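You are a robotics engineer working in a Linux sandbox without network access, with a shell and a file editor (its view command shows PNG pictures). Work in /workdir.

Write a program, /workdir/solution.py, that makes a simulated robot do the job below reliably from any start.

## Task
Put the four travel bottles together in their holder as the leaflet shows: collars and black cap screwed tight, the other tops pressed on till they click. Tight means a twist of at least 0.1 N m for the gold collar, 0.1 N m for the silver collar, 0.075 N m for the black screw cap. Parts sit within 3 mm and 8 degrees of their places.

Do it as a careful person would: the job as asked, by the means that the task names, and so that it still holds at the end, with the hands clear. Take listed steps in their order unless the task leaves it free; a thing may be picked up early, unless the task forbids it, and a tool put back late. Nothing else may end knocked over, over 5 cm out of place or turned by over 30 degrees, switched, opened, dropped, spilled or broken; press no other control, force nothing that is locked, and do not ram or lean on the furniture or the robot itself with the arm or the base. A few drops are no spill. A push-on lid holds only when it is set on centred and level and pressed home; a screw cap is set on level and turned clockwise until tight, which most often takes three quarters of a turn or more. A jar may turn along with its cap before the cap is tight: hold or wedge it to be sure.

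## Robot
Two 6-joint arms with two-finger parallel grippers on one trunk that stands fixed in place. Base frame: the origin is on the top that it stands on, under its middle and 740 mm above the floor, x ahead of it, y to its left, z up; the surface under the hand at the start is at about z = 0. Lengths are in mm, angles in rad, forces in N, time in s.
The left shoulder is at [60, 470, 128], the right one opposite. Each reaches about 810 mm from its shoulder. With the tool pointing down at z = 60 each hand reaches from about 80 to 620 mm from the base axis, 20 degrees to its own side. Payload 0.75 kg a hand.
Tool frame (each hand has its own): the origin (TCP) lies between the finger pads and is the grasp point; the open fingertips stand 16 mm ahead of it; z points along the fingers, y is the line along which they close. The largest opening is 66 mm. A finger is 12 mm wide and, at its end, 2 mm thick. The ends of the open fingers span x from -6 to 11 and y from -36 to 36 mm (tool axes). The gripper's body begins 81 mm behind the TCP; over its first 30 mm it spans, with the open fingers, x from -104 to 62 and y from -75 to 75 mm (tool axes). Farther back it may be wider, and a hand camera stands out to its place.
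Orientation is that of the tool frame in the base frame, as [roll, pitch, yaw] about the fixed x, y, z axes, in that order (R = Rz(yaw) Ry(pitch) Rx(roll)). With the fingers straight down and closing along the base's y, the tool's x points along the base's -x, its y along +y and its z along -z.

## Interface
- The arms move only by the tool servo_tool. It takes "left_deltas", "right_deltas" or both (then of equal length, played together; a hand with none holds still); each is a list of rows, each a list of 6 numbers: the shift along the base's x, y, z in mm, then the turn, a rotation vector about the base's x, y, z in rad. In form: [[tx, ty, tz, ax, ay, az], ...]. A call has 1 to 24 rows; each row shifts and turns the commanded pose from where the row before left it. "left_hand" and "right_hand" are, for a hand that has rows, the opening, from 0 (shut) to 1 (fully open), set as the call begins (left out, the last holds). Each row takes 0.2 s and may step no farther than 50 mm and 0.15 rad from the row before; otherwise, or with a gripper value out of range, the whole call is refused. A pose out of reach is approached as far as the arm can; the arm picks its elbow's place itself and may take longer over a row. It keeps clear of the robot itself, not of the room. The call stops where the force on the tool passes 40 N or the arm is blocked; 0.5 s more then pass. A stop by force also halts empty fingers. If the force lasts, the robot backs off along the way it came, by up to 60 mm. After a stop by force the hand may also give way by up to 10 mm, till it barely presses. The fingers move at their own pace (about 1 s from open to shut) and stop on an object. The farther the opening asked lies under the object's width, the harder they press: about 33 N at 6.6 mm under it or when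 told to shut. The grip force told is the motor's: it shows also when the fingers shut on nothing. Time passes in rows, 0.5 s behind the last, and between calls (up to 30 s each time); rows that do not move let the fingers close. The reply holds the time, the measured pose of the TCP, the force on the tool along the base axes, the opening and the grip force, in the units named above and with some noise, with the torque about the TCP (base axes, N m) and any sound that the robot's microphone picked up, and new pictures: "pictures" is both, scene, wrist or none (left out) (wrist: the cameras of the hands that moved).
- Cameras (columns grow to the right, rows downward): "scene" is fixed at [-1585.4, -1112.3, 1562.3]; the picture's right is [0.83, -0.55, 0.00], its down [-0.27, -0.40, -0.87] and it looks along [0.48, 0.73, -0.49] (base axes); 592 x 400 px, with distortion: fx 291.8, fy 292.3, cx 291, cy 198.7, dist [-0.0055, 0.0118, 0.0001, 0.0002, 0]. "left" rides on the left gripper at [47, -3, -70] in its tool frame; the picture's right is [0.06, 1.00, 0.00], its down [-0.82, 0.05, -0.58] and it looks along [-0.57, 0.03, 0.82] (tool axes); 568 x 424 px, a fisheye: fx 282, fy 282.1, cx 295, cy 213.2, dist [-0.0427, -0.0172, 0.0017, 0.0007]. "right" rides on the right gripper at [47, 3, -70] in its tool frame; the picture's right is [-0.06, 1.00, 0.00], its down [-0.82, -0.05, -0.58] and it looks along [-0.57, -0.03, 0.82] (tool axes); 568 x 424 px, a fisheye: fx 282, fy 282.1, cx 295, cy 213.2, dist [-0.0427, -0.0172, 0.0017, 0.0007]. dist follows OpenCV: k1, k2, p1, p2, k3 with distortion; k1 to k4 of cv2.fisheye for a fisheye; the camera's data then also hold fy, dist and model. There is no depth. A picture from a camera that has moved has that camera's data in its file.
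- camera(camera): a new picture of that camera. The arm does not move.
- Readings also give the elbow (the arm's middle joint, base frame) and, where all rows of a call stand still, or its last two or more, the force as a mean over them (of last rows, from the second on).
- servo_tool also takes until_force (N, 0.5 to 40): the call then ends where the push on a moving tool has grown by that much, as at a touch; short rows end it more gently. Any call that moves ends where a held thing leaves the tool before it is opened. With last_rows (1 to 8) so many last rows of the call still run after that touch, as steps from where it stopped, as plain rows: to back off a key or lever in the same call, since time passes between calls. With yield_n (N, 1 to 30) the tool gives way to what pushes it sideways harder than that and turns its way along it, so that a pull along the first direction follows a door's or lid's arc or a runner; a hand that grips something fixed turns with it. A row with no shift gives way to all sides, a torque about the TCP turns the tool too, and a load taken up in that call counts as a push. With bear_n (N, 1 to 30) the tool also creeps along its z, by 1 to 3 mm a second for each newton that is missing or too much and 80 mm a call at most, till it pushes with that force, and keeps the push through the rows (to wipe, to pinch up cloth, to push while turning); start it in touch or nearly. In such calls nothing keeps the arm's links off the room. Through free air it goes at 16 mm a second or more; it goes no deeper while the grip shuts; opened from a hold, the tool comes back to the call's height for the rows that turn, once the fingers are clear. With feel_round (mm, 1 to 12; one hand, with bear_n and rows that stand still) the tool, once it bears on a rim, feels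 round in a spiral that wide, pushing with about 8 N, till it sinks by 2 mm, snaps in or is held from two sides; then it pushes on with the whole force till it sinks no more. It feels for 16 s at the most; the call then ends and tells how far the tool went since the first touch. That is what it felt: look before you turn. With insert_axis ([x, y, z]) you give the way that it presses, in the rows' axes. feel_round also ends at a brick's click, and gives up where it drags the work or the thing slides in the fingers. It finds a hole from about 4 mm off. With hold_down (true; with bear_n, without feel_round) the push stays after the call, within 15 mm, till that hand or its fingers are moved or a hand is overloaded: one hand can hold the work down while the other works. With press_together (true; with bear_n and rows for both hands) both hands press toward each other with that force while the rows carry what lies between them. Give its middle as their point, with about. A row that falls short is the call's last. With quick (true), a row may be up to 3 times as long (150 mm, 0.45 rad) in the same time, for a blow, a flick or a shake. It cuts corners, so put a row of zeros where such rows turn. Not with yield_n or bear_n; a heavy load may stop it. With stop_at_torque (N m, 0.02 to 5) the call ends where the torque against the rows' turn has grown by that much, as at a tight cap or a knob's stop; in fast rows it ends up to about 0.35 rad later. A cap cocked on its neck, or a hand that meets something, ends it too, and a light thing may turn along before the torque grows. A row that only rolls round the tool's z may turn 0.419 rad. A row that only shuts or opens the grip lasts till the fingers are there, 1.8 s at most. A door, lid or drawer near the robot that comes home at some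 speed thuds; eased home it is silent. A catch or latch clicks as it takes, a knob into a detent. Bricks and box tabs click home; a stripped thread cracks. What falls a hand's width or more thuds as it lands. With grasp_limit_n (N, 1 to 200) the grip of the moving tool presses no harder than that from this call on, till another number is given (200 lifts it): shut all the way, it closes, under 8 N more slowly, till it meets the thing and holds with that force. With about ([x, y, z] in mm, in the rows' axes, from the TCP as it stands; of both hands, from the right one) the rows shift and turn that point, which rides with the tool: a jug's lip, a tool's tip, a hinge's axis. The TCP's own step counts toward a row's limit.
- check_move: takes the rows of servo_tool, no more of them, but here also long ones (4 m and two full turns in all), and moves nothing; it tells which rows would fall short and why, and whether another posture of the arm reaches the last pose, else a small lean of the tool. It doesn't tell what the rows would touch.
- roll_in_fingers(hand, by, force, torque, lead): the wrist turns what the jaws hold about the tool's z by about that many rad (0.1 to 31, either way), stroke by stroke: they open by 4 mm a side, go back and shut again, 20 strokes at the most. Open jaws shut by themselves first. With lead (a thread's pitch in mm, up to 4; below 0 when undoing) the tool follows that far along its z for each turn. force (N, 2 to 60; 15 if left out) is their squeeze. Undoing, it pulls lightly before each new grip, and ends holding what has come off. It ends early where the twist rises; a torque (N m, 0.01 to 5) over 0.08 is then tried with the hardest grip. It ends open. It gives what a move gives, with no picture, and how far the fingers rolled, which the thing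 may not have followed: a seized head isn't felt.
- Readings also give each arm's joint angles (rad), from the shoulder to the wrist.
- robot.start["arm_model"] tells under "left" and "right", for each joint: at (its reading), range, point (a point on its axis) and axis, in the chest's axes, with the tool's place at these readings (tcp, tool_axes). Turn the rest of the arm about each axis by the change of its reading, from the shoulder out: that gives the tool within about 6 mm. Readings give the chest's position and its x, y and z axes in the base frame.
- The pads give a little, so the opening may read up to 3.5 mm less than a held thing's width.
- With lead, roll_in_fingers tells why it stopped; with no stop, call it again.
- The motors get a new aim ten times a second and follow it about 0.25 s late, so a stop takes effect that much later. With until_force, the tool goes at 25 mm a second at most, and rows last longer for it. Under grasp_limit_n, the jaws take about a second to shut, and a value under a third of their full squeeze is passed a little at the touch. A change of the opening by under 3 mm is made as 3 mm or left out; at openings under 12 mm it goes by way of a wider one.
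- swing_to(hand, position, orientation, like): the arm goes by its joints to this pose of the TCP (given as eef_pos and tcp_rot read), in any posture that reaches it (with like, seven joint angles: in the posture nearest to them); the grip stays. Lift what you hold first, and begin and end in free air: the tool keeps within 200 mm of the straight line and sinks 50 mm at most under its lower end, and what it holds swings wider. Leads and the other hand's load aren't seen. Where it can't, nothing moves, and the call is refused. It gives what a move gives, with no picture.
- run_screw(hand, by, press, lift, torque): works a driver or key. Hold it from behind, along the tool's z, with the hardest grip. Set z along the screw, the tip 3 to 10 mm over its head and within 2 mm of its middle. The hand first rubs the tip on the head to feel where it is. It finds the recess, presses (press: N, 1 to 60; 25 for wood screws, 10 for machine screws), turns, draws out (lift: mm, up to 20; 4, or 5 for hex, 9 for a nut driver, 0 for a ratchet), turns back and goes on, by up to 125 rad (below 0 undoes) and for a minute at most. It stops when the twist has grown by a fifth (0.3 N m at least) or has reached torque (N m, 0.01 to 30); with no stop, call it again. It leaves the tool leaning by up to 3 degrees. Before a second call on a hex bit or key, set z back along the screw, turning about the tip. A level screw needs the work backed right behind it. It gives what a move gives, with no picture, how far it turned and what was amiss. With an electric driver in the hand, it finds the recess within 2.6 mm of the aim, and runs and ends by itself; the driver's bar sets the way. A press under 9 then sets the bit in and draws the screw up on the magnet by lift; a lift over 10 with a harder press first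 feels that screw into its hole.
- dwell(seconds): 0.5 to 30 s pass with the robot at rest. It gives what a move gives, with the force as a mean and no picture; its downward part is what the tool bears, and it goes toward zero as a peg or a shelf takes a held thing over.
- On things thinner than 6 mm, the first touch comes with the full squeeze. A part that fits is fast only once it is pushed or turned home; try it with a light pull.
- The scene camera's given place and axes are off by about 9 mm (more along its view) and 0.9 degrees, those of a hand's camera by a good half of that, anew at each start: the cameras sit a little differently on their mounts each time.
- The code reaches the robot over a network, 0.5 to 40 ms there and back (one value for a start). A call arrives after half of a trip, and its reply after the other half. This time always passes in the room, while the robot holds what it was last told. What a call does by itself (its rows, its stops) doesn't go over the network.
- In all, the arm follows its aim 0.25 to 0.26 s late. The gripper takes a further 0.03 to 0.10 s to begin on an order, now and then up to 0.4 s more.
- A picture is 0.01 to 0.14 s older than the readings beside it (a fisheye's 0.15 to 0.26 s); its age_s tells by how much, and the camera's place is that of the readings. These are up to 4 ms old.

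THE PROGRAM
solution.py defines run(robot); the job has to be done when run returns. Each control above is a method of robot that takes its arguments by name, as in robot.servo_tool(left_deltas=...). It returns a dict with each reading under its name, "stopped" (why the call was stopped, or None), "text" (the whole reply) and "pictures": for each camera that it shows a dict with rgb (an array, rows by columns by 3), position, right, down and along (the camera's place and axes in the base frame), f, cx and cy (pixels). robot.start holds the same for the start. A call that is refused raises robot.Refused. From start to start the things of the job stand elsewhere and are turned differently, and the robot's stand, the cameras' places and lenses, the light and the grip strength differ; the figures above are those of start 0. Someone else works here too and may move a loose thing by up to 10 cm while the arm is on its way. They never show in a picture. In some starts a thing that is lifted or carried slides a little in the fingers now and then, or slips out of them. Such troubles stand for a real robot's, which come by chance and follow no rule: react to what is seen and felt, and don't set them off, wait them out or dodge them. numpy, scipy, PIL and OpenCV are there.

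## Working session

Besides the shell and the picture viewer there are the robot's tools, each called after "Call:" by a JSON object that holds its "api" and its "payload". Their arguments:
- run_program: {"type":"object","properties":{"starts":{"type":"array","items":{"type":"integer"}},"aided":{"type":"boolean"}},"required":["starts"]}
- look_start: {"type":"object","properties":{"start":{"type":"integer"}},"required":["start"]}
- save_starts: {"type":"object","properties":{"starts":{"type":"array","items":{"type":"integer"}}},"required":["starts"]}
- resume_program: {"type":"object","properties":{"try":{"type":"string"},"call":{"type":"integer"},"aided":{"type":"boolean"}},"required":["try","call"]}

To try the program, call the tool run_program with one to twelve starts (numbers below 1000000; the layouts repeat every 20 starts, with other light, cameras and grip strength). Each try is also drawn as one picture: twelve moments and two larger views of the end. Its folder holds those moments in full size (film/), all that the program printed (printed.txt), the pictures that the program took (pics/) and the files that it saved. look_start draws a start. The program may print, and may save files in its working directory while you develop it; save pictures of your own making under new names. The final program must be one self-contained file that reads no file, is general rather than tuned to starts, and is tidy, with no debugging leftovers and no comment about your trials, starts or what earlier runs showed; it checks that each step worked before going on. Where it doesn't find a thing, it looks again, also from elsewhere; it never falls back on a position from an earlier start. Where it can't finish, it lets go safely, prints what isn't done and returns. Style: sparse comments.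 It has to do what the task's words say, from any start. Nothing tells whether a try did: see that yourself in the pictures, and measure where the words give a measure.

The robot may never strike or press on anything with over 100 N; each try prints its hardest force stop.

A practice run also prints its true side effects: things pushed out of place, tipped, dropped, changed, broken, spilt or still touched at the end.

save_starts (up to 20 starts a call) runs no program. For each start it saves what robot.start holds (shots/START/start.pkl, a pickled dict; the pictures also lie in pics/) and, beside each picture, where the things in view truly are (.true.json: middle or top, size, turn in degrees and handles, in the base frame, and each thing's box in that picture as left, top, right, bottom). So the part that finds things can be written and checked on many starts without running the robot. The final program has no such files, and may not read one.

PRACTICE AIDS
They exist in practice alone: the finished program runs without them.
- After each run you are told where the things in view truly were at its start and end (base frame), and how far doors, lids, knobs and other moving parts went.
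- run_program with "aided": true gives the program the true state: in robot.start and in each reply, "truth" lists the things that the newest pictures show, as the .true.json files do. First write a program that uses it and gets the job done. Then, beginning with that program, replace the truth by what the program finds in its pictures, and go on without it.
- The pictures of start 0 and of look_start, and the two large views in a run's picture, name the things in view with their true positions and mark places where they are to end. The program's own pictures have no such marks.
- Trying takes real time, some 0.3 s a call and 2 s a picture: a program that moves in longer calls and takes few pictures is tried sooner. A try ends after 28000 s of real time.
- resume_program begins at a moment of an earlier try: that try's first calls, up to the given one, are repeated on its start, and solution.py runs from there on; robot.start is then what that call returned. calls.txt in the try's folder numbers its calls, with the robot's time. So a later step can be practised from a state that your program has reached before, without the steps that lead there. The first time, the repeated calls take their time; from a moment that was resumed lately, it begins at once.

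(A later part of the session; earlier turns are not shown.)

```bash
cd /workdir && ls && wc -l src/*.py dev/*.py && cat src/a_geo.py src/b_shapes.py src/b_things.py
```

```text
build.py
dev
pics
runs
shots
solution.py
src
start0
   154 src/a_geo.py
   105 src/b_shapes.py
    56 src/b_things.py
   195 src/c_view.py
   199 src/d_scene.py
    86 src/d_search.py
   155 src/d_sight.py
   132 src/e_arm.py
    61 src/f_room.py
   129 src/g_hand.py
    63 src/h_desk.py
   183 src/i_job.py
    66 dev/ba.py
    36 dev/ex.py
     1 dev/fake.py
   120 dev/geo.py
    57 dev/harness.py
    87 dev/hold0.py
    23 dev/hold1.py
    31 dev/kin1.py
    46 dev/kin2.py
    11 dev/kin3.py
  1540 dev/lib.py
    45 dev/m_exp1.py
    14 dev/m_inspect.py
    13 dev/m_survey.py
   110 dev/rp.py
    44 dev/sheet.py
    12 dev/show.py
  3774 total
import math

import cv2
import numpy as np
from scipy.spatial import ConvexHull
from scipy.spatial.transform import Rotation

# ---------------------------------------------------------------- geometry and arm kinematics

HANDS = ('left', 'right')
SIDE = {'left': -1., 'right': 1.}
OTHER = {'left': 'right', 'right': 'left'}
UP = np.array([0., 0., 1.])
DEG = math.pi / 180
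UPPER_ARM, FOREARM, WRIST = (60., 300.), 300., 199.7
JOINT_MIN = np.array([-1.2, -1.1, .36, -2.3, .15, -2.95])
JOINT_MAX = np.array([2.6, 1.17, 2.95, 2.3, 2.13, 2.95])
STROKE = 66.


def rot(w):
    return cv2.Rodrigues(np.asarray(w, float))[0]


def rotvec(R):
    return Rotation.from_matrix(R).as_rotvec()


def norm(v):
    return np.sqrt((np.asarray(v) ** 2).sum(-1))


def unit(v):
    return np.asarray(v, float) / np.maximum(norm(v), 1e-12)[..., None]


def cross(a, b):
    a, b = np.asarray(a), np.asarray(b)
    return a[..., [1, 2, 0]] * b[..., [2, 0, 1]] - a[..., [2, 0, 1]] * b[..., [1, 2, 0]]


def ramp(x, zero, one):
    return np.clip((x - zero) / (one - zero), 0, 1)


def ry(a):
    c, s = math.cos(a), math.sin(a)
    return np.array([[c, 0, s], [0, 1., 0], [-s, 0, c]])


def rz(a):
    c, s = math.cos(a), math.sin(a)
    return np.array([[c, -s, 0], [s, c, 0], [0, 0, 1.]])


def pose(R=np.eye(3), p=(0, 0, 0)):
    T = np.eye(4)
    T[:3, :3], T[:3, 3] = R, p
    return T


def inv(T):
    return pose(T[:3, :3].T, -T[:3, :3].T @ T[:3, 3])


def apply(T, P):
    return np.asarray(P) @ T[:3, :3].T + T[:3, 3]


def shifted(T, d):
    return pose(T[:3, :3], T[:3, 3] + d)


def nudged(T, twist):
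    return pose(rot(twist[3:6]) @ T[:3, :3], T[:3, 3] + twist[:3])


def twist_to(T, goal):
    return np.r_[goal[:3, 3] - T[:3, 3], rotvec(goal[:3, :3] @ T[:3, :3].T)]


def carry_over(lever):
    """Maps a twist about one point to the same twist about the point `lever` away."""
    A = np.eye(6)
    A[:3, 3:] = cross(np.eye(3), lever).T
    return A


def turn_onto(a, b):
    c = cross(a, b)
    return rot(unit(c) * math.atan2(norm(c), a @ b))


def tool_axes(heading, tilt):
    """Fingers down, leaning forward along `heading` by `tilt`; the camera is behind them."""
    return rz(heading) @ ry(math.pi - tilt)


def shoulder(h):
    return np.array([60., -470. * SIDE[h], 128.])


def chain(h, q):
    """Tool pose, and a point and the axis of each joint."""
    s, base = SIDE[h], shoulder(h)
    R1 = rz(s * q[0])
    elbow = base + R1 @ ry(q[1]) @ np.array([UPPER_ARM[0], 0, UPPER_ARM[1]])
    R3 = R1 @ ry(q[1] + q[2])
    wrist = elbow + FOREARM * R3[:, 2]
    R4 = R3 @ rz(s * q[3])
    R = R4 @ ry(q[4]) @ rz(s * q[5])
    points = np.array([base, base, elbow, wrist, wrist, wrist])
    axes = np.array([s * UP, R1[:, 1], R1[:, 1], s * R3[:, 2], R4[:, 1], s * R[:, 2]])
    return pose(R, wrist + WRIST * R[:, 2]), points, axes


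def fk(h, q):
    return chain(h, q)[0]


def jacobian(h, q):
    T, points, axes = chain(h, q)
    return np.r_[cross(axes, T[:3, 3] - points).T, axes.T]


def ik(h, T):
    s, a, b = SIDE[h], math.hypot(*UPPER_ARM), FOREARM
    x, y, z = T[:3, 3] - WRIST * T[:3, 2] - shoulder(h)
    d = math.sqrt(x * x + y * y + z * z)
    if not 60 < d < a + b:
        return None
    azimuth = math.atan2(y, x)
    upper = math.atan2(math.hypot(x, y), z) - math.acos((a * a + d * d - b * b) / (2 * a * d))
    fore = upper + math.pi - math.acos((a * a + b * b - d * d) / (2 * a * b))
    lift = upper - math.atan2(*UPPER_ARM)
    M = (rz(azimuth) @ ry(fore)).T @ T[:3, :3]
    return np.array([s * azimuth, lift, fore - lift, s * math.atan2(M[1, 2], M[0, 2]),
                     math.acos(min(1, max(-1, M[2, 2]))), s * math.atan2(M[2, 1], -M[2, 0])])


def slack(q):
    """Distance to the nearest joint limit; negative where the posture is not allowed."""
    return -1. if q is None else min((q - JOINT_MIN).min(), (JOINT_MAX - q).min())


def gravity_load(h, q):
    T, points, axes = chain(h, q)
    masses = ((.8, .35 * points[1] + .65 * points[2], 2), (.35, .6 * points[2] + .4 * points[3], 3),
              (.4, .2 * points[2] + .8 * points[3], 4), (.7, points[3] + 85 * T[:3, 2] - 8 * T[:3, 0], 6))
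    torque = np.zeros(6)
    for mass, centre, n in masses:
        arm = (centre - points[:n]) / 1000
        torque[:n] += 9.81 * mass * (axes[:n, 1] * arm[:, 0] - axes[:n, 0] * arm[:, 1])
    return torque
# ---------------------------------------------------------------- shapes

# Colours relative to the table's grey: hue and its spread (degrees), saturation range, brightness range.
LOOKS = {
    'blue': (227, 22, .25, 2, .12, 9), 'green': (132, 35, .25, 2, .10, 9), 'orange': (22, 7, .54, 2, .25, 9),
    'magenta': (342, 12, .45, 2, .25, 9), 'red': (4, 10, .48, 2, .25, 9), 'gold': (52, 11, .25, 2, .15, 9),
    'pink': (348, 18, .25, 2, .35, 9), 'wood': (35, 10, .25, .72, .30, 9), 'black': (0, 999, -1, .35, -1, .72),
    'white': (0, 999, -1, .22, .62, 9), 'silver': (0, 999, -1, .30, .12, 9)}
LOOK_NAMES = list(LOOKS)
LOOK_TABLE = np.array(list(LOOKS.values()), np.float32)
OUTLINE, CREASE, FOOT, RIM = range(4)


def edge_points(a, b, n1, n2, kind, look, slop):
    """Rows of: point, tangent, the two face normals, length, kind of edge, look, and how far off it may lie."""
    length = norm(b - a)
    n = max(1, round(length / 1.5))
    rest = np.r_[(b - a) / length, n1, n2, length / n, kind, LOOK_NAMES.index(look), slop]
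    return np.c_[a + np.outer((np.arange(n) + .5) / n, b - a), np.tile(rest, (n, 1))]


class Solid:
    """A convex piece. Without a look it only hides and obstructs."""

    def __init__(self, points, look=None, slop=.1):
        points = np.array(points, float)
        hull = ConvexHull(points)
        self.planes = np.unique(hull.equations.round(4), axis=0)
        self.corners = points[hull.vertices]
        self.centre = (points.min(0) + points.max(0)) / 2
        self.radius = norm(points - self.centre).max()
        self.edges = []
        normals = hull.equations[:, :3]
        for i, k in np.argwhere(hull.neighbors > np.arange(len(normals))[:, None]) if look else ():
            n1, n2 = sorted((normals[i], normals[hull.neighbors[i, k]]), key=lambda n: -n[2])
            if n1 @ n2 < .9999:
                a, b = points[np.delete(hull.simplices[i], k)]
                kind = OUTLINE if look != 'wood' else CREASE if n1[2] > .9 else FOOT
                self.edges.append(edge_points(a, b, n1, n2, kind, look, slop + .3 * (kind == FOOT)))


class Shape:
    def __init__(self, *solids, rims=()):
        self.solids = solids
        self.edges = np.vstack([np.zeros((0, 16))] + [e for s in solids for e in s.edges] + list(rims))
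        self.corners = np.vstack([s.corners for s in solids])
        self.low, self.high = self.corners.min(0), self.corners.max(0)
        self.centre = (self.low + self.high) / 2
        self.radius = norm(self.corners - self.centre).max()

    def distance(self, points):
        return np.min([(points @ s.planes[:, :3].T + s.planes[:, 3]).max(1) for s in self.solids], 0)


def ring(z, half, corner=None, n=24):
    corner = half if corner is None else corner
    angle = (np.arange(n) + .5) * 2 * math.pi / n
    around = np.c_[np.cos(angle), np.sin(angle)]
    return np.c_[np.sign(around) * (half - corner) + around * corner * 1.004, np.full(n, z)]


def turned(look, *rings, n=24, slop=.2):
    return Solid(np.vstack([ring(*r, n=n) for r in rings]), look, slop)


def box(x, y, z, look=None):
    return Solid([(a, b, c) for a in x for b in y for c in z], look)


def opening(points, normal, look, slop=.3):
    points = np.array(points, float)
    return np.vstack([edge_points(a, b, normal, points.mean(0) - (a + b) / 2, RIM, look, slop)
                      for a, b in zip(points, np.roll(points, 1, 0))])


def square(y, half, z):
    return [(-half, y - half, z), (half, y - half, z), (half, y + half, z), (-half, y + half, z)]


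def bottle(look, half, corner, shoulder_z, neck_z, top, neck, height):
    return Shape(turned(look, (0, half - .8, corner - .5), (1, half, corner), (shoulder_z, half, corner),
                        (neck_z, top, corner)),
                 turned(look, (neck_z, neck), (height - 1, neck), (height, neck - .7)))


def finger(side):
    frame = [(-1, 0, 16), (8.8, 0, 16), (-1, 1.5, 16), (8.8, 1.8, 16), (-26, 6.8, -52), (-26, 27, -52), (-21, 24, -36),
             (26, 6.8, -51), (26, 27, -51), (19, 24, -35), (-23, 7.4, -58), (24, 7.4, -58), (-23, 27, -58), (24, 27, -58)]
    return Shape(Solid(np.array(frame) * [1, side, 1]), box((-18.5, 18.5), (7.4 * side, 27.5 * side), (-82, -55)))


# Finger edges that the hand's own camera sees against the background: both ends, and the way out of the finger.
JAW_EDGES = np.array([
    [-1.1, -.06, 15.6, -24.06, 6.34, -47.37, -1, 0, 0], [0, -.07, 15.92, 7.5, -.02, 16.02, 0, -1, 1],
    [8.85, 1.97, 15.6, 17.01, 20.2, -25.61, 1, 1, 0], [-18.08, 7.61, -56.62, -18.69, 7.87, -61.58, -1, 0, 0],
    [6.02, 7.43, -55.71, 14.02, 7.49, -55.7, 0, 0, 1], [10.74, 4.55, -42.96, 15.1, 7.09, -48.26, -1, 0, -1]])


def open_jaws(edges):
    rims = []
    for side in (1, -1):
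        for a, b, outward in edges.reshape(-1, 3, 3) * [1, side, 1]:
            apart = np.array([0, side * STROKE / 2, 0])
            rims.append(edge_points(a + apart, b + apart, np.array([1, -side, -1]), outward, RIM, 'black', 0))
    return Shape(box((-1, 1), (-1, 1), (-91, -89)), rims=rims)
FINGERS = {side: finger(side) for side in (1, -1)}
JAWS = open_jaws(JAW_EDGES)
WRIST_PARTS = Shape(box((-30, 45), (-75, 75), (-112, -80)), box((-104, 62), (-28, 28), (-150, -81)),
                    box((-35, 35), (-35, 35), (-215, -112)), box((30, 66), (-22, 22), (-90, -64)))

POCKETS = {'spray bottle': (90, 19), 'dropper bottle': (25, 16), 'roller bottle': (-33, 13),
           'dabber bottle': (-90, 17)}
HOLES = {'spray pump': 67.5, 'pipette': 22.5, 'glass stopper': -67.5}


def holder_shape(hx=32, hy=125, top=26, pockets=POCKETS.values()):
    return Shape(box((-hx, hx), (-hy, hy), (0, top), 'wood'),
                 *[box((-11, 11), (s * hy, s * (hy + 22)), (0, 3)) for s in (1, -1)],
                 rims=[opening(square(y, half, top - 1.4), UP, 'wood', .7) for y, half in pockets])


def rack_shape(hx=16, hy=99, top=70, beam=20, post=8, foot=4.3, fx=24.9, hole=4.6):
    return Shape(box((-hx, hx), (-hy, hy), (top - beam, top), 'wood'), box((-fx, fx), (-hy, hy), (0, foot), 'wood'),
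                 *[box((-hx, hx), (s * (hy - post), s * hy), (foot, top - beam), 'wood') for s in (1, -1)],
                 *[box((-11, 11), (s * hy, s * (hy + 22)), (0, 3)) for s in (1, -1)],
                 rims=[opening(ring(top, hole) + [0, -22.5, 0], UP, 'wood')])


HOLDER, RACK = holder_shape(), rack_shape()
LEAFLET = Shape(Solid([(x, y, z) for y in (-210, 210) for x, z in ((0, 0), (193, 265), (193, 0))]))

# Plan views for the search: height, look, and rectangles (x, y, half x, half y, weight).
PLANS = {
    'holder': (26, 'wood', [(0, 0, 42, 135, -.5), (0, 0, 32, 125, 1)] + [(0, y, a, a, -1.5) for y, a in POCKETS.values()]),
    'rack': (70, 'wood', [(0, 0, 28, 110, -.6), (0, 0, 16, 99, 1)]),
    'leaflet': (0, 'white', [(-5, 0, 25, 235, -1), (10, 0, 10, 210, 1.5)])}

SHAPES = {
    'spray bottle': bottle('blue', 18, 5.8, 55.8, 60, 15.2, 9.6, 74),
    'dropper bottle': bottle('green', 15, 4.8, 49.7, 54, 12.2, 8.1, 68),
    'roller bottle': bottle('orange', 12, 3.8, 55.7, 60, 9.2, 7.1, 74),
    'dabber bottle': bottle('magenta', 16, 5.2, 35.7, 40, 13.2, 8.1, 54),
    'blue cap': Shape(turned('blue', (0, 16.85), (45.5, 16.85), (46.1, 16.2)), rims=[opening(ring(0, 14), -UP, 'blue')]),
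    'gold collar': Shape(turned('gold', (0, 16.5), (1.8, 16.5)), turned('gold', (1.8, 13.6), (12.8, 13.6), (14.3, 12.5)),
                         rims=[opening(ring(14.3, 6.45), UP, 'gold', .15)]),
    'red bulb': Shape(turned('red', (0, 8.2), (21, 9), (26, 8.7), (30.5, 7.3), (33.3, 4)),
                      rims=[opening(ring(0, 4.3), -UP, 'red')]),
    'black screw cap': Shape(turned('black', (0, 11), (29.2, 11), (30, 10.2)), rims=[opening(ring(0, 7.7), -UP, 'silver')]),
    'silver collar': Shape(turned('silver', (0, 12), (12.8, 12), (14.3, 11.2), slop=.3),
                           rims=[opening(ring(14.3, 4.6), UP, 'silver', .15)]),
    'spray head': Shape(turned('black', (0, 7), (13.3, 7), (13.9, 6.4))),
    'roller ball': Shape(turned('white', (0, 3.2), (1, 3.9), (8, 3.9), slop=.3),
                         turned('white', (8, 6.9), (16, 6.9), (19.7, 5.2), slop=.3),
                         turned('silver', (19.7, 4), (22, 2.8), (23, 1), slop=.5)),
    'spray pump': Shape(turned('white', (0, 1.55), (54, 1.55), n=12), turned(None, (54, 4), (61.5, 4)),
                        turned('white', (61.5, 9), (63, 9)), turned('white', (63, 6.05), (76.4, 6.05)),
                        turned('white', (76.4, 2), (85.3, 2), n=12)),
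    'pipette': Shape(turned('white', (0, 1), (8, 3.4), (57.5, 3.4), n=12), turned('white', (57.5, 7.5), (59, 7.5)),
                     turned('white', (59, 4.1), (72.7, 4.1), (73.4, 3.4))),
    'glass stopper': Shape(turned('pink', (0, 1.5), (34, 1.5), n=12), turned(None, (34, 4), (42, 4)),
                           turned('pink', (42, 7), (46.6, 8.7), (59, 8.6), (72.2, 2.1)))}
```

```bash
cd /workdir && cat src/e_arm.py src/g_hand.py
```

```text
# ---------------------------------------------------------------- driving soft joints with friction

STIFFNESS = np.array([43., 265., 227., 10.4, 37., 10.4])
TICK = .00153


class Link:
    """The robot and its latest readings."""

    def __init__(self, robot):
        self.robot, self.reply, self.heard = robot, robot.start, ''

    def call(self, control, **arguments):
        self.reply = getattr(self.robot, control)(**arguments)
        self.heard += ' '.join(line for line in self.reply['text'].splitlines() if 'sound' in line)
        return self.reply

    def joints(self, h):
        return np.delete(np.array(self.reply[h + '_joint angles'], float), 2)

    def opening(self, h):
        return self.reply[h + '_opening']


def paced(length, top):
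    """Shares of the way after each row: a brisk start and a gentle arrival, so that no joint overshoots."""
    start, end = (.3, .6), (.04, .12, .25, .45, .7)
    for n in range(1, 999):
        steps = np.full(n, top)
        steps[:2] = np.minimum(steps[:2], start[:n])
        steps[::-1][:5] = np.minimum(steps[::-1][:5], end[:n])
        if steps.sum() >= length:
            break
    return np.cumsum(steps) / steps.sum()


def in_rows(twist):
    return np.maximum(norm(twist[..., :3]) / 48, norm(twist[..., 3:]) / .145)


class Arm:
    """Joint-space control. The aim leads each joint by its sag and by its frictional play, both learnt on the way."""
    COMMAND, PLAY, SAG, REST = slice(0, 6), slice(6, 12), slice(12, 18), slice(18, 24)

    def __init__(self, link, h):
        self.link, self.h = link, h
        self.x = np.r_[np.zeros(6), 4.5, 11, 8.5, 2.5, 2.5, 4.5, 0, 3, 2.2, 20, 15, 0, np.zeros(6)] / 1000
        self.P = np.diag(np.r_[np.zeros(6), 1.5, 3, 3, 1.5, 1.5, 1.5, 0, .7, 1, 10, 12, 0, np.full(6, 2)] ** 2) / 1e6
        self.forget_aim()

    @property
    def q(self):
        return self.link.joints(self.h)

    @property
    def play(self):
        return np.maximum(self.x[self.PLAY], .001)

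    def sag(self, q):
        return self.x[self.SAG] * gravity_load(self.h, q) + self.x[self.REST]

    @property
    def lead(self):
        return self.aim - self.q + self.sag(self.q)

    def forget_aim(self):
        self.aim = self.q - self.sag(self.q)
        self.P[:6], self.P[:, :6] = 0, 0
        self.P[:6, :6] = spread(5, 1)

    def send(self, aims, still=1, opening=None, pictures='none', **options):
        """Plays the aims as rows; false if the robot broke off."""
        rows, last = [], fk(self.h, self.aim)
        for aim in aims:
            T = fk(self.h, aim)
            step = twist_to(last, T)
            n = int(in_rows(step) / 1.02) + 1
            rows += [(step / n).tolist()] * n
            last, self.aim = T, aim
        rows += [[0.] * 6] * still
        if opening is not None:
            options[self.h + '_hand'] = min(1., opening / STROKE)
        for k in range(0, len(rows), 24):
            reply = self.link.call('servo_tool', **{self.h + '_deltas': rows[k:k + 24]}, **options,
                                   pictures=pictures if k + 24 >= len(rows) else 'none')
            if reply['stopped'] or 'as far as the arm can' in reply['text']:
                self.forget_aim()
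                return False
        return True

    def follow(self, path, free=True, **options):
        """Takes the joints through `path`; `free` tells that nothing is touched on the way."""
        start, play = self.q, self.play
        lead, turned, aims = np.clip(self.lead, -play, play), start, []
        for q in path:
            going = abs(q - turned) > .6 * TICK
            lead = np.where(going, np.sign(q - turned) * play, lead)
            turned = np.where(going, q, turned)
            aims.append(q - self.sag(q) + lead)
        if not self.send(aims, **options):
            return False
        if free:
            self.learn(self.q - start, lead)
        return True

    def learn(self, moved, lead):
        kept = math.exp(-norm(moved) / .5 - .03)
        self.x[self.REST] *= kept
        self.P[self.REST] *= kept
        self.P[:, self.REST] *= kept
        self.P[self.REST, self.REST] += np.eye(6) * (1 - kept ** 2) * .002 ** 2
        slid = (abs(moved) > 1.5 * TICK) & (moved * lead > 0)
        side = np.sign(np.where(slid, lead, self.lead))
        mixed = np.eye(6)
        mixed[3:, 3:] = fk(self.h, self.aim)[:3, :3]
        rates = np.linalg.solve(jacobian(self.h, self.aim), mixed)
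        H = np.c_[rates, -np.diag(side), np.diag(gravity_load(self.h, self.q)), np.eye(6)]
        sigma = np.hypot(.0008, .4 * self.play * ramp(norm(moved), .03, .3))
        sigma[~slid & (abs(self.lead) < self.play)] = 1
        gain = self.P @ H.T @ np.linalg.inv(H @ self.P @ H.T + np.diag(sigma ** 2))
        step = gain @ (side * self.play - self.lead)
        self.P -= gain @ H @ self.P
        self.x[6:] += step[6:]
        self.aim = self.aim + rates @ step[:6]

    def run(self, postures, speed=1., **options):
        """Follows the line through the postures at `speed` times the longest row."""
        postures = np.array([self.q, *postures])
        poses = [fk(self.h, q) for q in postures]
        way = np.cumsum([0] + [in_rows(twist_to(a, b)) + 1e-6 for a, b in zip(poses, poses[1:])])
        at = paced(way[-1], speed) * way[-1]
        return self.follow(np.array([np.interp(at, way, column) for column in postures.T]).T, **options)
# ---------------------------------------------------------------- one hand

PAD = np.array([0, 0, 10.])
LIGHT_JOINTS = [0, 3, 4, 5]


class Trouble(Exception):
    pass


def between(a, b, step=.04):
    n = int(abs(b - a).max() / step) + 1
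    return [a + (b - a) * k / n for k in range(1, n + 1)]


class Hand:
    """Moves in the scene's true coordinates."""

    def __init__(self, link, h, sight, room):
        self.link, self.h, self.sight, self.scene, self.room = link, h, sight, sight.scene, room
        self.arm = Arm(link, h)

    @property
    def tool(self):
        return self.scene.tool(self.h)[0]

    @property
    def opening(self):
        return self.link.opening(self.h)

    @property
    def held(self):
        return next((b for b in self.scene.bodies if b.hand == self.h and b.T is not None), None)

    def gap_at(self, q, opening):
        load = self.held and (self.held.shape, self.held.T)
        return min(self.room.gap(self.scene.tool(self.h, q)[0], opening, load=load), self.room.arm_gap(self.h, q))

    def raised(self, q, by):
        """The posture that much higher, drawn in toward the shoulder as far as need be."""
        T = fk(self.h, q)
        inward = unit((shoulder(self.h) - T[:3, 3]) * [1, 1, 0])
        for back in (0, 25, 50, 80, -40, 120) if by else ():
            higher = ik(self.h, shifted(T, by * UP + back * inward))
            if slack(higher) > 0:
                return higher
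        return q

    def route(self, goal, opening):
        start, best = self.arm.q, (-np.inf, None)
        ends = [(fk(self.h, q)[:3, 3], .6 * self.gap_at(q, opening)) for q in (start, goal)]
        for z, via in [(z, via) for via in (False, True) for z in (0, 110, 160, 210, 270, 330)]:
            a, b = (self.raised(q, max(0, z - p[2])) for q, (p, _) in zip((start, goal), ends))
            middle = (a + b) / 2
            corners = [start, a, self.raised(np.r_[middle[0], -.3, 1.7, 0, 1.5, middle[5]], 0) if via else middle, b, goal]
            path = [q for u, v in zip(corners, corners[1:]) for q in between(u, v)]
            spare = 1.
            for q in path:
                here = fk(self.h, q)[:3, 3]
                wanted = min([16] + [gap + .15 * norm(here - p) for p, gap in ends])
                spare = min(spare, self.gap_at(q, opening) - wanted)
                if spare < min(best[0], 0):
                    break
            if spare > best[0]:
                best = spare, path
            if spare >= 0:
                break
        if best[0] < -10:
            raise Trouble('no clear way')
        return best[1]

    def travel(self, goal, opening=None, look=False):
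        """Takes the joints to `goal` through free air."""
        path = self.route(goal, max(self.opening, opening or 0))
        if not self.arm.run(path, .75 if self.held else .95, opening=opening, pictures='wrist' if look else 'none'):
            raise Trouble('stopped on the way')

    def line_to(self, goal):
        start = self.tool
        twist = twist_to(start, goal)
        n = int(max(norm(twist[:3]) / 8, norm(twist[3:]) / .05)) + 1
        path = [self.scene.joints_for(self.h, nudged(start, twist * k / n)) for k in range(1, n + 1)]
        if any(q is None for q in path):
            raise Trouble('out of reach')
        return path

    def move(self, goal, speed=.35, look=False, **options):
        return self.arm.run(self.line_to(goal), speed, pictures='wrist' if look else 'none', **options)

    def rise(self, by, **options):
        return self.move(shifted(self.tool, by * UP), **options)

    def miss(self, goal, point):
        """The twist from the tool's pose to `goal`, about a point that rides with the tool."""
        return twist_to(self.tool @ pose(p=point), goal @ pose(p=point))

    def settle(self, goal, point=PAD, within=.5, height=1.5, tries=4):
        """Brings the point over its goal. Small errors go to the light joints, which have little friction."""
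        weights = np.array([1, 1, .15, 30, 30, 30])
        for _ in range(tries):
            miss = self.miss(goal, point)
            if norm(miss[:2]) < within and abs(miss[2]) < height and norm(miss[3:]) < 1.5 * DEG:
                return True
            J = (carry_over(self.tool[:3, :3] @ point) @ jacobian(self.h, self.arm.q))[:, LIGHT_JOINTS]
            step = np.linalg.lstsq(J * weights[:, None], miss * weights, rcond=None)[0]
            left = miss - J @ step
            if abs(left[2]) < height and norm(left[3:]) < 1.2 * DEG:
                q = self.arm.q
                q[LIGHT_JOINTS] += step
                self.arm.run([q], .1)
            else:
                self.move(goal, .2)
        return norm(self.miss(goal, point)[:2]) < 2 * within

    def push(self, force, rows=4, **options):
        """Leads the joints by as much as it takes to bear down with that force."""
        arm = self.arm
        torque = jacobian(self.h, arm.q)[2] * -force / 1000
        aim = arm.q - arm.sag(arm.q) + torque / STIFFNESS + np.clip(torque / STIFFNESS, -arm.play, arm.play)
        return arm.send([arm.aim + (aim - arm.aim) * k / rows for k in range(1, rows + 1)], **options)

    def view(self):
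        """The picture that came with the last move, or a new one."""
        pictures = self.link.reply.get('pictures', {})
        picture = pictures.pop(self.h, None) or self.link.robot.camera(camera=self.h)['pictures'][self.h]
        return self.scene.view(self.h, picture)

    def grip(self, opening, force=200, rows=3, look=False):
        self.arm.send([], rows, opening, 'wrist' if look else 'none', grasp_limit_n=force)
```

```bash
cd /workdir && cat src/c_view.py src/d_scene.py
```

```text
# ---------------------------------------------------------------- pictures

class Lens:
    def __init__(self, picture):
        self.f = np.array([picture['f'], picture['fy']], np.float32)
        self.c = np.array([picture['cx'], picture['cy']], np.float32)
        self.k = [float(k) for k in picture['dist']]
        self.size = np.array(picture['rgb'].shape[1::-1])

    def bend(self, angle):
        t2, k = np.minimum(angle, 1.2) ** 2, self.k
        return angle * (1 + t2 * (k[0] + t2 * (k[1] + t2 * (k[2] + t2 * k[3]))))

    def project(self, P):
        r = np.hypot(P[..., 0], P[..., 1]) + 1e-9
        return P[..., :2] * (self.bend(np.arctan2(r, P[..., 2])) / r)[..., None] * self.f + self.c

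    def rays(self, step):
        flat = (np.dstack(np.meshgrid(*[np.arange(0, n + step, step) for n in self.size])) - self.c) / self.f
        angles = np.linspace(0, 1.6, 300)
        angle = np.interp(norm(flat), self.bend(angles), angles)[..., None]
        return np.dstack([unit(flat) * np.sin(angle), np.cos(angle)])

    def shows(self, uv, margin=4):
        return ((uv > margin) & (uv < self.size - 1 - margin)).all(-1) & (norm(uv - self.c) < .96 * self.f[0] - margin)


def sample(image, uv, how=cv2.INTER_LINEAR):
    uv = uv.astype(np.float32)
    return cv2.remap(image, uv[..., 0], uv[..., 1], how)


def likeness(hsv, look):
    """0 to 1: how well colours suit a look (a row of LOOK_TABLE, or one row for each row of colours)."""
    hue, spread, s_low, s_high, v_low, v_high = np.asarray(look, np.float32).T[..., None]
    h, s, v = hsv[..., 0], hsv[..., 1], hsv[..., 2]
    off = abs((h + 25 * (s - .3) * (hue == LOOKS['gold'][0]) - hue + 180) % 360 - 180)
    worst = np.minimum.reduce([(spread - off) / 6, (s - s_low) / .12, (s_high - s) / .12,
                               (v - v_low) / .12, (v_high - v) / .12])
    return np.clip(worst + .5, 0, 1)


def to_hsv(colours):
    return cv2.cvtColor(np.maximum(colours, 0).astype(np.float32), cv2.COLOR_RGB2HSV)


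class View:
    """A hand camera's picture with the readings of its moment."""

    def __init__(self, picture, h, joints, openings):
        self.rgb, self.lens, self.h, self.joints, self.openings = picture['rgb'], Lens(picture), h, joints, openings
        self.grey = np.full(3, 160, np.float32)

    def balance(self, camera, fallback):
        x, y = np.meshgrid(np.arange(90., 480, 8), np.arange(-500., 500, 8))
        P = apply(inv(camera), np.dstack([x, y, 0 * x]))
        uv = self.lens.project(P)
        colours, seen = sample(self.rgb, uv).astype(np.float32), self.lens.shows(uv, 30)
        level = colours.max(2)
        seen &= (level > 85) & (colours.min(2) > .8 * level)
        if seen.sum() < 40:
            self.grey = fallback
            return
        colours, weight = colours[seen], norm(P[seen]) ** -3
        order = np.argsort(colours.sum(1))
        middle = colours[order[np.searchsorted(np.cumsum(weight[order]), weight.sum() / 2)]].sum()
        self.grey = np.median(colours[abs(colours.sum(1) / middle - 1) < .08], 0)

    def image(self):
        return cv2.GaussianBlur(self.rgb.astype(np.float32), (0, 0), .6) / self.grey


def crossings(shape, T, points, margin):
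    """For sight lines to `points` (camera frame): the share of the way at which each enters the shape."""
    eye, rays = -T[:3, 3] @ T[:3, :3], points @ T[:3, :3]
    entry, directions = np.full(len(points), np.inf), unit(rays)
    for solid in shape.solids:
        to_centre = solid.centre - eye
        near = np.nonzero(to_centre @ to_centre - (directions @ to_centre) ** 2 < (solid.radius + 2 * margin) ** 2)[0]
        if len(near):
            rate = rays[near] @ solid.planes[:, :3].T + 1e-12
            t = (margin - solid.planes[:, :3] @ eye - solid.planes[:, 3]) / rate
            first, last = np.where(rate < 0, t, -np.inf).max(1), np.where(rate > 0, t, np.inf).min(1)
            entry[near] = np.minimum(entry[near], np.where((first < last) & (first > 0), first, np.inf))
    return entry


def outline(lens, shape, T, others):
    """The shape's visible edge points: pixel, normal in the picture, its rate with the pose, row in shape.edges."""
    E = shape.edges
    toward = unit(-T[:3, 3] @ T[:3, :3] - E[:, :3])
    f1, f2, kind = (E[:, 6:9] * toward).sum(1), (E[:, 9:12] * toward).sum(1), E[:, 13]
    inner = np.where(kind == RIM, f1 > .25, (kind == CREASE) & (f1 > .1) & (f2 > 0))
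    broad = np.maximum(f1, f2) > np.where(kind == FOOT, .35, 0)
    rows = np.nonzero(inner | (kind != RIM) & (f1 * f2 < 0) & broad)[0]
    P = apply(T, E[rows, :3])
    across = cross(E[rows, 3:6], toward[rows])
    pixels = E[rows, 12] * norm(across) * lens.f[0] / norm(P) * lens.shows(lens.project(P))
    tally = np.cumsum(pixels) // max(1.5, pixels.sum() / 260)
    keep = np.diff(tally, prepend=0) > 0
    rows, P, across = rows[keep], P[keep], unit(across[keep])
    E, inner = E[rows], inner[rows]
    outward = E[:, 9:12] + E[:, 6:9] * np.where(E[:, 13] == RIM, 0, np.where(inner, -1, 1))[:, None]
    across = (across * np.sign((across * outward).sum(1))[:, None]) @ T[:3, :3].T
    keep = crossings(shape, T, P + .3 * across * ~inner[:, None], 0) > np.where(inner, 1 - 4 / norm(P), 9)
    for other, place in others:
        keep &= crossings(other, place, P, .8) > 1 - 1.5 / norm(P)
    P, across, rows = P[keep], across[keep], rows[keep]
    uv = lens.project(P)
    along = unit(lens.project(P + .1 * E[keep, 3:6] @ T[:3, :3].T) - uv)
    normal = along[:, ::-1] * [1, -1]
    scale = ((lens.project(P + .1 * across) - uv) * normal).sum(1) * 10
    rate = across * abs(scale)[:, None]
    return uv, normal * np.sign(scale)[:, None], np.c_[rate, cross(P - T[:3, 3], rate)], rows, inner[keep]


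def probe(image, uv, normal, looks, inner, reach):
    """The likeliest edges along each normal: offsets and weights, and how well the colour inside suits."""
    steps = np.arange(-reach - 2, reach + 2.1, .5)
    line = sample(image, uv[:, None] + steps[:, None] * normal[:, None], cv2.INTER_CUBIC)
    hsv = to_hsv(line)
    like = likeness(hsv, LOOK_TABLE[looks])
    slope = norm(line[:, 5:-3] - line[:, 3:-5])
    ratio = (hsv[:, :-8, 2] + .02) / (hsv[:, 8:, 2] + .02)
    names = np.array(LOOK_NAMES)[looks][:, None]
    differs = np.maximum((1 - like[:, 8:]) * (names != 'black'), np.select(
        [names == 'black', inner[:, None] | (names == 'wood'), names == 'silver', names == 'white'],
        [ramp(ratio, .85, .62), ramp(ratio, 1.04, 1.14), .8 + 0 * ratio, ramp(ratio, .6, 1.15)], 0))
    weight = like[:, :-8] * differs * slope / (slope + .06) * ramp(slope, .015, .04)
    weight *= .4 + .6 * slope / (slope.max(1, keepdims=True) + 1e-6)
    weight[:, 1:-1] *= (slope[:, 1:-1] >= slope[:, :-2]) & (slope[:, 1:-1] > slope[:, 2:])
    i, j = np.arange(len(uv))[:, None], np.argsort(-weight[:, 1:-1], axis=1)[:, :4] + 1
    before, peak, after = slope[i, j - 1], slope[i, j], slope[i, j + 1]
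    offset = steps[j + 4] + np.clip(.25 * (before - after) / np.minimum(before - 2 * peak + after, -1e-6), -.5, .5)
    return offset, weight[i, j], like[:, len(steps) // 2 - 4]


def likeliest(offset, weight, J, S):
    """The pose step with most edges behind it, out of a grid along the least known directions; and the grid's pitch."""
    values, vectors = np.linalg.eigh(S)
    root = vectors * np.sqrt(np.maximum(values, 0))
    _, sizes, directions = np.linalg.svd(J @ root / len(J) ** .5, full_matrices=False)
    axes = [np.linspace(-3, 3, n) if n > 1 else [0] for n in np.minimum(2 * (2 * sizes[:3]).astype(int) + 1, (19, 15, 7))]
    grid = np.stack(np.meshgrid(*axes), -1).reshape(-1, 3)
    steps, few = grid @ directions[:3] @ root.T, slice(None, None, 1 + len(J) // 70)
    pitch = max(1., sizes[0] / 4, sizes[1] / 3, sizes[2] / 1.5, sizes[3])
    miss = (offset[few] - (steps @ J[few].T)[..., None]) / pitch
    support = (np.sqrt(weight[few]) / (1 + miss ** 2 / 2) ** 2).max(2).mean(1)
    return steps[np.argmax(support - .006 * (grid ** 2).sum(1))], pitch


class Fit:
    """A shape's pose in the camera frame, drawn onto the edges in the picture from a guess with covariance S.

    Besides the pose it allows for blur that widens the outline, and for a small shift and stretch of the picture.
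    """

    def __init__(self, lens, image, shape, guess, S, others):
        self.quality, self.count, self.T = 0., 0, guess
        prior = np.diag(np.r_[np.zeros(6), .35, .25, .25, .002] ** 2)
        prior[:6, :6] = S
        z, blur = np.zeros(10), None
        for _ in range(6):
            self.T, at = nudged(guess, z), np.r_[z[:6], np.zeros(4)]
            uv, normal, J, rows, inner = outline(lens, shape, self.T, others)
            if len(uv) < 12:
                return
            first = blur is None
            if first:
                blur = float(np.clip(np.sqrt(np.percentile((J @ S * J).sum(1), 90)), 1.6, 12))
            slop = np.hypot(.45, shape.edges[rows, 15] * norm(J[:, :3]))
            J = np.c_[J, ~inner, normal, ((uv - lens.c) * normal).sum(1)]
            looks = shape.edges[rows, 14].astype(int)
            offset, weight, inside = probe(image, uv, normal, looks, inner, math.ceil(2.5 * blur + 2))
            if first:
                z[:6], pitch = likeliest(offset, weight, J[:, :6], S)
                blur = min(blur, 1.6 * pitch)
            for sigma in np.hypot(np.outer([1, .8, .6, .45], blur), slop):
                miss = (offset - (J @ (z - at))[:, None]) / sigma[:, None]
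                w = weight / (1 + miss ** 2 / 6) ** 3.5
                total = w.sum(1)
                target = (w * offset).sum(1) / (total + 1e-9)
                trust = total / (total + .1) * min(1, 100 / len(uv)) / sigma ** 2
                A, b = (J.T * trust) @ J, J.T @ (trust * target)
                z = prior @ np.linalg.solve(np.eye(10) + A @ prior, b + A @ at)
            if blur <= .8 and abs(J[:, :6] @ (z - at)[:6]).max() < .7:
                break
            blur = max(.8, .45 * blur)
        gain = A[:6, 6:] @ np.linalg.inv(A[6:, 6:] + np.linalg.inv(prior[6:, 6:]))
        self.information, self.pull = A[:6, :6] - gain @ A[6:, :6], b[:6] - gain @ b[6:]
        miss = (offset - (J @ (z - at))[:, None]) / np.hypot(slop, .9)[:, None]
        self.found, self.count = (ramp(weight, .03, .2) * np.exp(-.5 * miss ** 2)).max(1), len(uv)
        self.quality, self.filled = self.found.mean(), inside.mean()
        self.surprise = float(z[:6] @ np.linalg.solve(S + 1e-8 * np.eye(6), z[:6]))
        self.uv, self.normal, self.offset, self.rows = uv, normal, target, rows
# ---------------------------------------------------------------- where things and hands truly are

# For each arm: joint zeros, joint flex under load, base pose, camera mount, and what the model leaves out.
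ZERO, FLEX, BASE, MOUNT, REST = slice(0, 6), slice(6, 10), slice(10, 16), slice(16, 22), slice(22, 28)
ARM_SIGMA = np.r_[np.array([1.5, 1.2, 1.2, 4, 1.5, 2.5, .4, .8, 1, 1]) * DEG, 3, 3, 2, [.4 * DEG] * 3,
                  5, 5, 5, [.9 * DEG] * 3, .7, .7, .7, [.2 * DEG] * 3]


def spread(shift, turn):
    """Covariance of a pose from its deviations in mm and degrees."""
    return np.diag(np.r_[np.broadcast_to(shift, 3), np.broadcast_to(turn, 3) * DEG] ** 2)


def both(R):
    return np.kron(np.eye(2), R)


class Body:
    """T is the pose on the table, or in the tool's frame while a hand holds it; None while it is lost."""

    def __init__(self, name, shape):
        self.name, self.shape, self.T, self.hand, self.at = name, shape, None, None, None


class Scene:
    """One Kalman filter over both arms' errors and all bodies' poses."""

    def __init__(self, link, bodies):
        self.link, self.bodies = link, bodies
        self.at = {h: slice(28 * i, 28 * i + 28) for i, h in enumerate(HANDS)}
        for i, body in enumerate(bodies):
            body.at = slice(56 + 6 * i, 62 + 6 * i)
        self.x = np.zeros(56)
        self.P = np.diag(np.r_[ARM_SIGMA, ARM_SIGMA, np.zeros(6 * len(bodies))] ** 2)
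        self.seen_from = {h: link.joints(h) for h in HANDS}
        self.mounts, self.grey = {}, {h: np.full(3, 160, np.float32) for h in HANDS}
        self.jaws = {h: Body('jaws', JAWS) for h in HANDS}
        for h in HANDS:
            picture, reply = link.reply['pictures'][h], link.reply
            u, _, vt = np.linalg.svd(np.array([picture['right'], picture['down'], picture['along']]).T)
            tool = pose(Rotation.from_euler('xyz', reply[h + '_tcp_rot']).as_matrix(), reply[h + '_eef_pos'])
            self.mounts[h] = inv(tool) @ pose(u @ vt, picture['position'])
            self.jaws[h].T, self.jaws[h].hand = np.eye(4), h

    def kept(self, h, q):
        moved = norm(q - self.seen_from[h])
        return math.exp(-(moved + .03 * (moved > 0)) / .4)

    def tool(self, h, q=None):
        """The true tool pose at these joint readings, and its rate with the state."""
        q = self.link.joints(h) if q is None else q
        x, load, kept = self.x[self.at[h]], gravity_load(h, q)[1:5], self.kept(h, q)
        true = q + x[ZERO] + np.r_[0, x[FLEX] * load, 0]
        T, rates = shifted(fk(h, true), -shoulder(h)), jacobian(h, true)
        J = np.zeros((6, len(self.P)))
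        J[:, self.at[h]] = np.c_[rates, rates[:, 1:5] * load, carry_over(T[:3, 3]), np.zeros((6, 6)), kept * np.eye(6)]
        return nudged(pose(rot(x[BASE][3:]), shoulder(h) + x[BASE][:3]) @ T, kept * x[REST]), J

    def joints_for(self, h, goal):
        """The readings at which the true tool stands at `goal`; None if out of reach."""
        x = self.x[self.at[h]]
        goal = shifted(inv(pose(rot(x[BASE][3:]), shoulder(h) + x[BASE][:3])) @ goal, shoulder(h))
        q = ik(h, goal)
        for _ in range(2):
            if q is None:
                return None
            true = ik(h, nudged(goal, -self.kept(h, q) * x[REST]))
            q = None if true is None else true - x[ZERO] - np.r_[0, x[FLEX] * gravity_load(h, q)[1:5], 0]
        return q if slack(q) > 0 else None

    def riding(self, h, q, T, at):
        tool, J = self.tool(h, q)
        J = carry_over(tool[:3, :3] @ T[:3, 3]) @ J
        if at:
            J[:, at] += both(tool[:3, :3])
        return tool @ T, J

    def mount(self, h):
        return nudged(self.mounts[h], self.x[self.at[h]][MOUNT])

    def camera(self, view):
        first = self.at[view.h].start + MOUNT.start
        return self.riding(view.h, view.joints[view.h], self.mount(view.h), slice(first, first + 6))

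    def placed(self, body, view=None):
        if body.hand:
            return self.riding(body.hand, view and view.joints[body.hand], body.T, body.at)
        J = np.zeros((6, len(self.P)))
        J[:, body.at] = np.eye(6)
        return body.T, J

    def relative(self, view, body):
        (C, JC), (T, JT) = self.camera(view), self.placed(body, view)
        return inv(C) @ T, both(C[:3, :3].T) @ (JT - carry_over(T[:3, 3] - C[:3, 3]) @ JC)

    def put(self, body, T, noise, J=None, hand=None):
        """Gives the body a new pose whose error is J times the state's error, plus noise."""
        J = np.zeros((6, len(self.P))) if J is None else J
        rows = J @ self.P
        own = rows @ J.T + noise
        self.P[body.at], self.P[:, body.at] = rows, rows.T
        self.P[body.at, body.at] = own
        body.T, body.hand = T, hand

    def put_on(self, body, parent, T, noise):
        J = carry_over(parent.T[:3, :3] @ T[:3, 3]) @ self.placed(parent)[1]
        self.put(body, parent.T @ T, noise, J)

    def put_in_hand(self, body, h, noise):
        self.arrive(h, self.link.joints(h))
        (tool, JH), (T, JT) = self.tool(h), self.placed(body)
        J = both(tool[:3, :3].T) @ (JT - carry_over(T[:3, 3] - tool[:3, 3]) @ JH)
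        self.put(body, inv(tool) @ T, noise, J, h)

    def let_go(self, body, noise):
        self.arrive(body.hand, self.link.joints(body.hand))
        T, J = self.placed(body)
        self.put(body, T, noise, J)

    def know(self, body, H, miss, sigma):
        """Takes in that H times a twist of the body's pose should be `miss`."""
        PH = self.P[:, body.at] @ H.T
        gain = PH @ np.linalg.inv(H @ PH[body.at] + np.diag(np.square(sigma)))
        self.move_by(gain @ miss)
        self.P = self.P - gain @ PH.T

    def loosen(self, body, noise):
        self.P[body.at, body.at] += noise

    def arrive(self, h, q):
        kept, first = self.kept(h, q), self.at[h].start + REST.start
        rest = slice(first, first + 6)
        self.x[rest] *= kept
        self.P[rest] *= kept
        self.P[:, rest] *= kept
        self.P[rest, rest] += np.diag((1 - kept ** 2) * ARM_SIGMA[REST] ** 2)
        self.seen_from[h] = q

    def view(self, h, picture):
        view = View(picture, h, {k: self.link.joints(k) for k in HANDS}, {k: self.link.opening(k) for k in HANDS})
        view.balance(self.camera(view)[0], self.grey[h])
        self.grey[h] = view.grey
        return view

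    def hands_in(self, view):
        for h in HANDS:
            tool = self.tool(h, view.joints[h])[0]
            for side, shape in FINGERS.items():
                yield shape, tool @ pose(p=(0, side * view.openings[h] / 2, 0))
            if h != view.h:
                yield WRIST_PARTS, tool

    def others(self, view, body=None):
        """Everything else that can be in the way of the view, in the camera's frame."""
        into = inv(self.camera(view)[0])
        shapes = [(b.shape, self.placed(b, view)[0]) for b in self.bodies if b is not body and b.T is not None]
        return [(shape, into @ T) for shape, T in shapes + list(self.hands_in(view))]

    def fit(self, view, image, body, noise=0.):
        self.arrive(view.h, view.joints[view.h])
        T, H = self.relative(view, body)
        into = both(T[:3, :3] @ body.T[:3, :3].T)
        S = H @ self.P @ H.T + into @ (noise + np.zeros((6, 6))) @ into.T
        return Fit(view.lens, image, body.shape, T, S, [] if body.shape is JAWS else self.others(view, body))

    def move_by(self, step):
        self.x = self.x + step[:56]
        for body in self.bodies:
            if body.T is not None and step[body.at].any():
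                body.T = nudged(body.T, step[body.at])

    def mismatch(self, view, body, fit):
        """Chi-square of a fit against the scene as it stands."""
        T, H = self.relative(view, body)
        A, pull = fit.information, fit.pull - fit.information @ twist_to(fit.T, T)
        return pull @ np.linalg.solve(A + A @ H @ self.P @ H.T @ A + np.linalg.inv(spread(3, 10)), pull)

    def absorb(self, view, body, fit):
        self.arrive(view.h, view.joints[view.h])
        total = np.zeros(len(self.P))
        for _ in range(4):
            T, H = self.relative(view, body)
            PH = self.P @ H.T
            gain = PH @ np.linalg.inv(np.eye(6) + fit.information @ H @ PH)
            step = gain @ (fit.pull - fit.information @ (twist_to(fit.T, T) - H @ total)) - total
            total += step
            self.move_by(step)
            if norm((H @ step)[3:]) < .01:
                break
        self.P = self.P - gain @ fit.information @ PH.T
        self.P = (self.P + self.P.T) / 2

    def memo(self):
        return self.x.copy(), self.P.copy(), dict(self.seen_from), [(b.T, b.hand) for b in self.bodies]

    def restore(self, memo):
        self.x, self.P, self.seen_from = memo[0].copy(), memo[1].copy(), dict(memo[2])
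        for body, (T, hand) in zip(self.bodies, memo[3]):
            body.T, body.hand = T, hand
```

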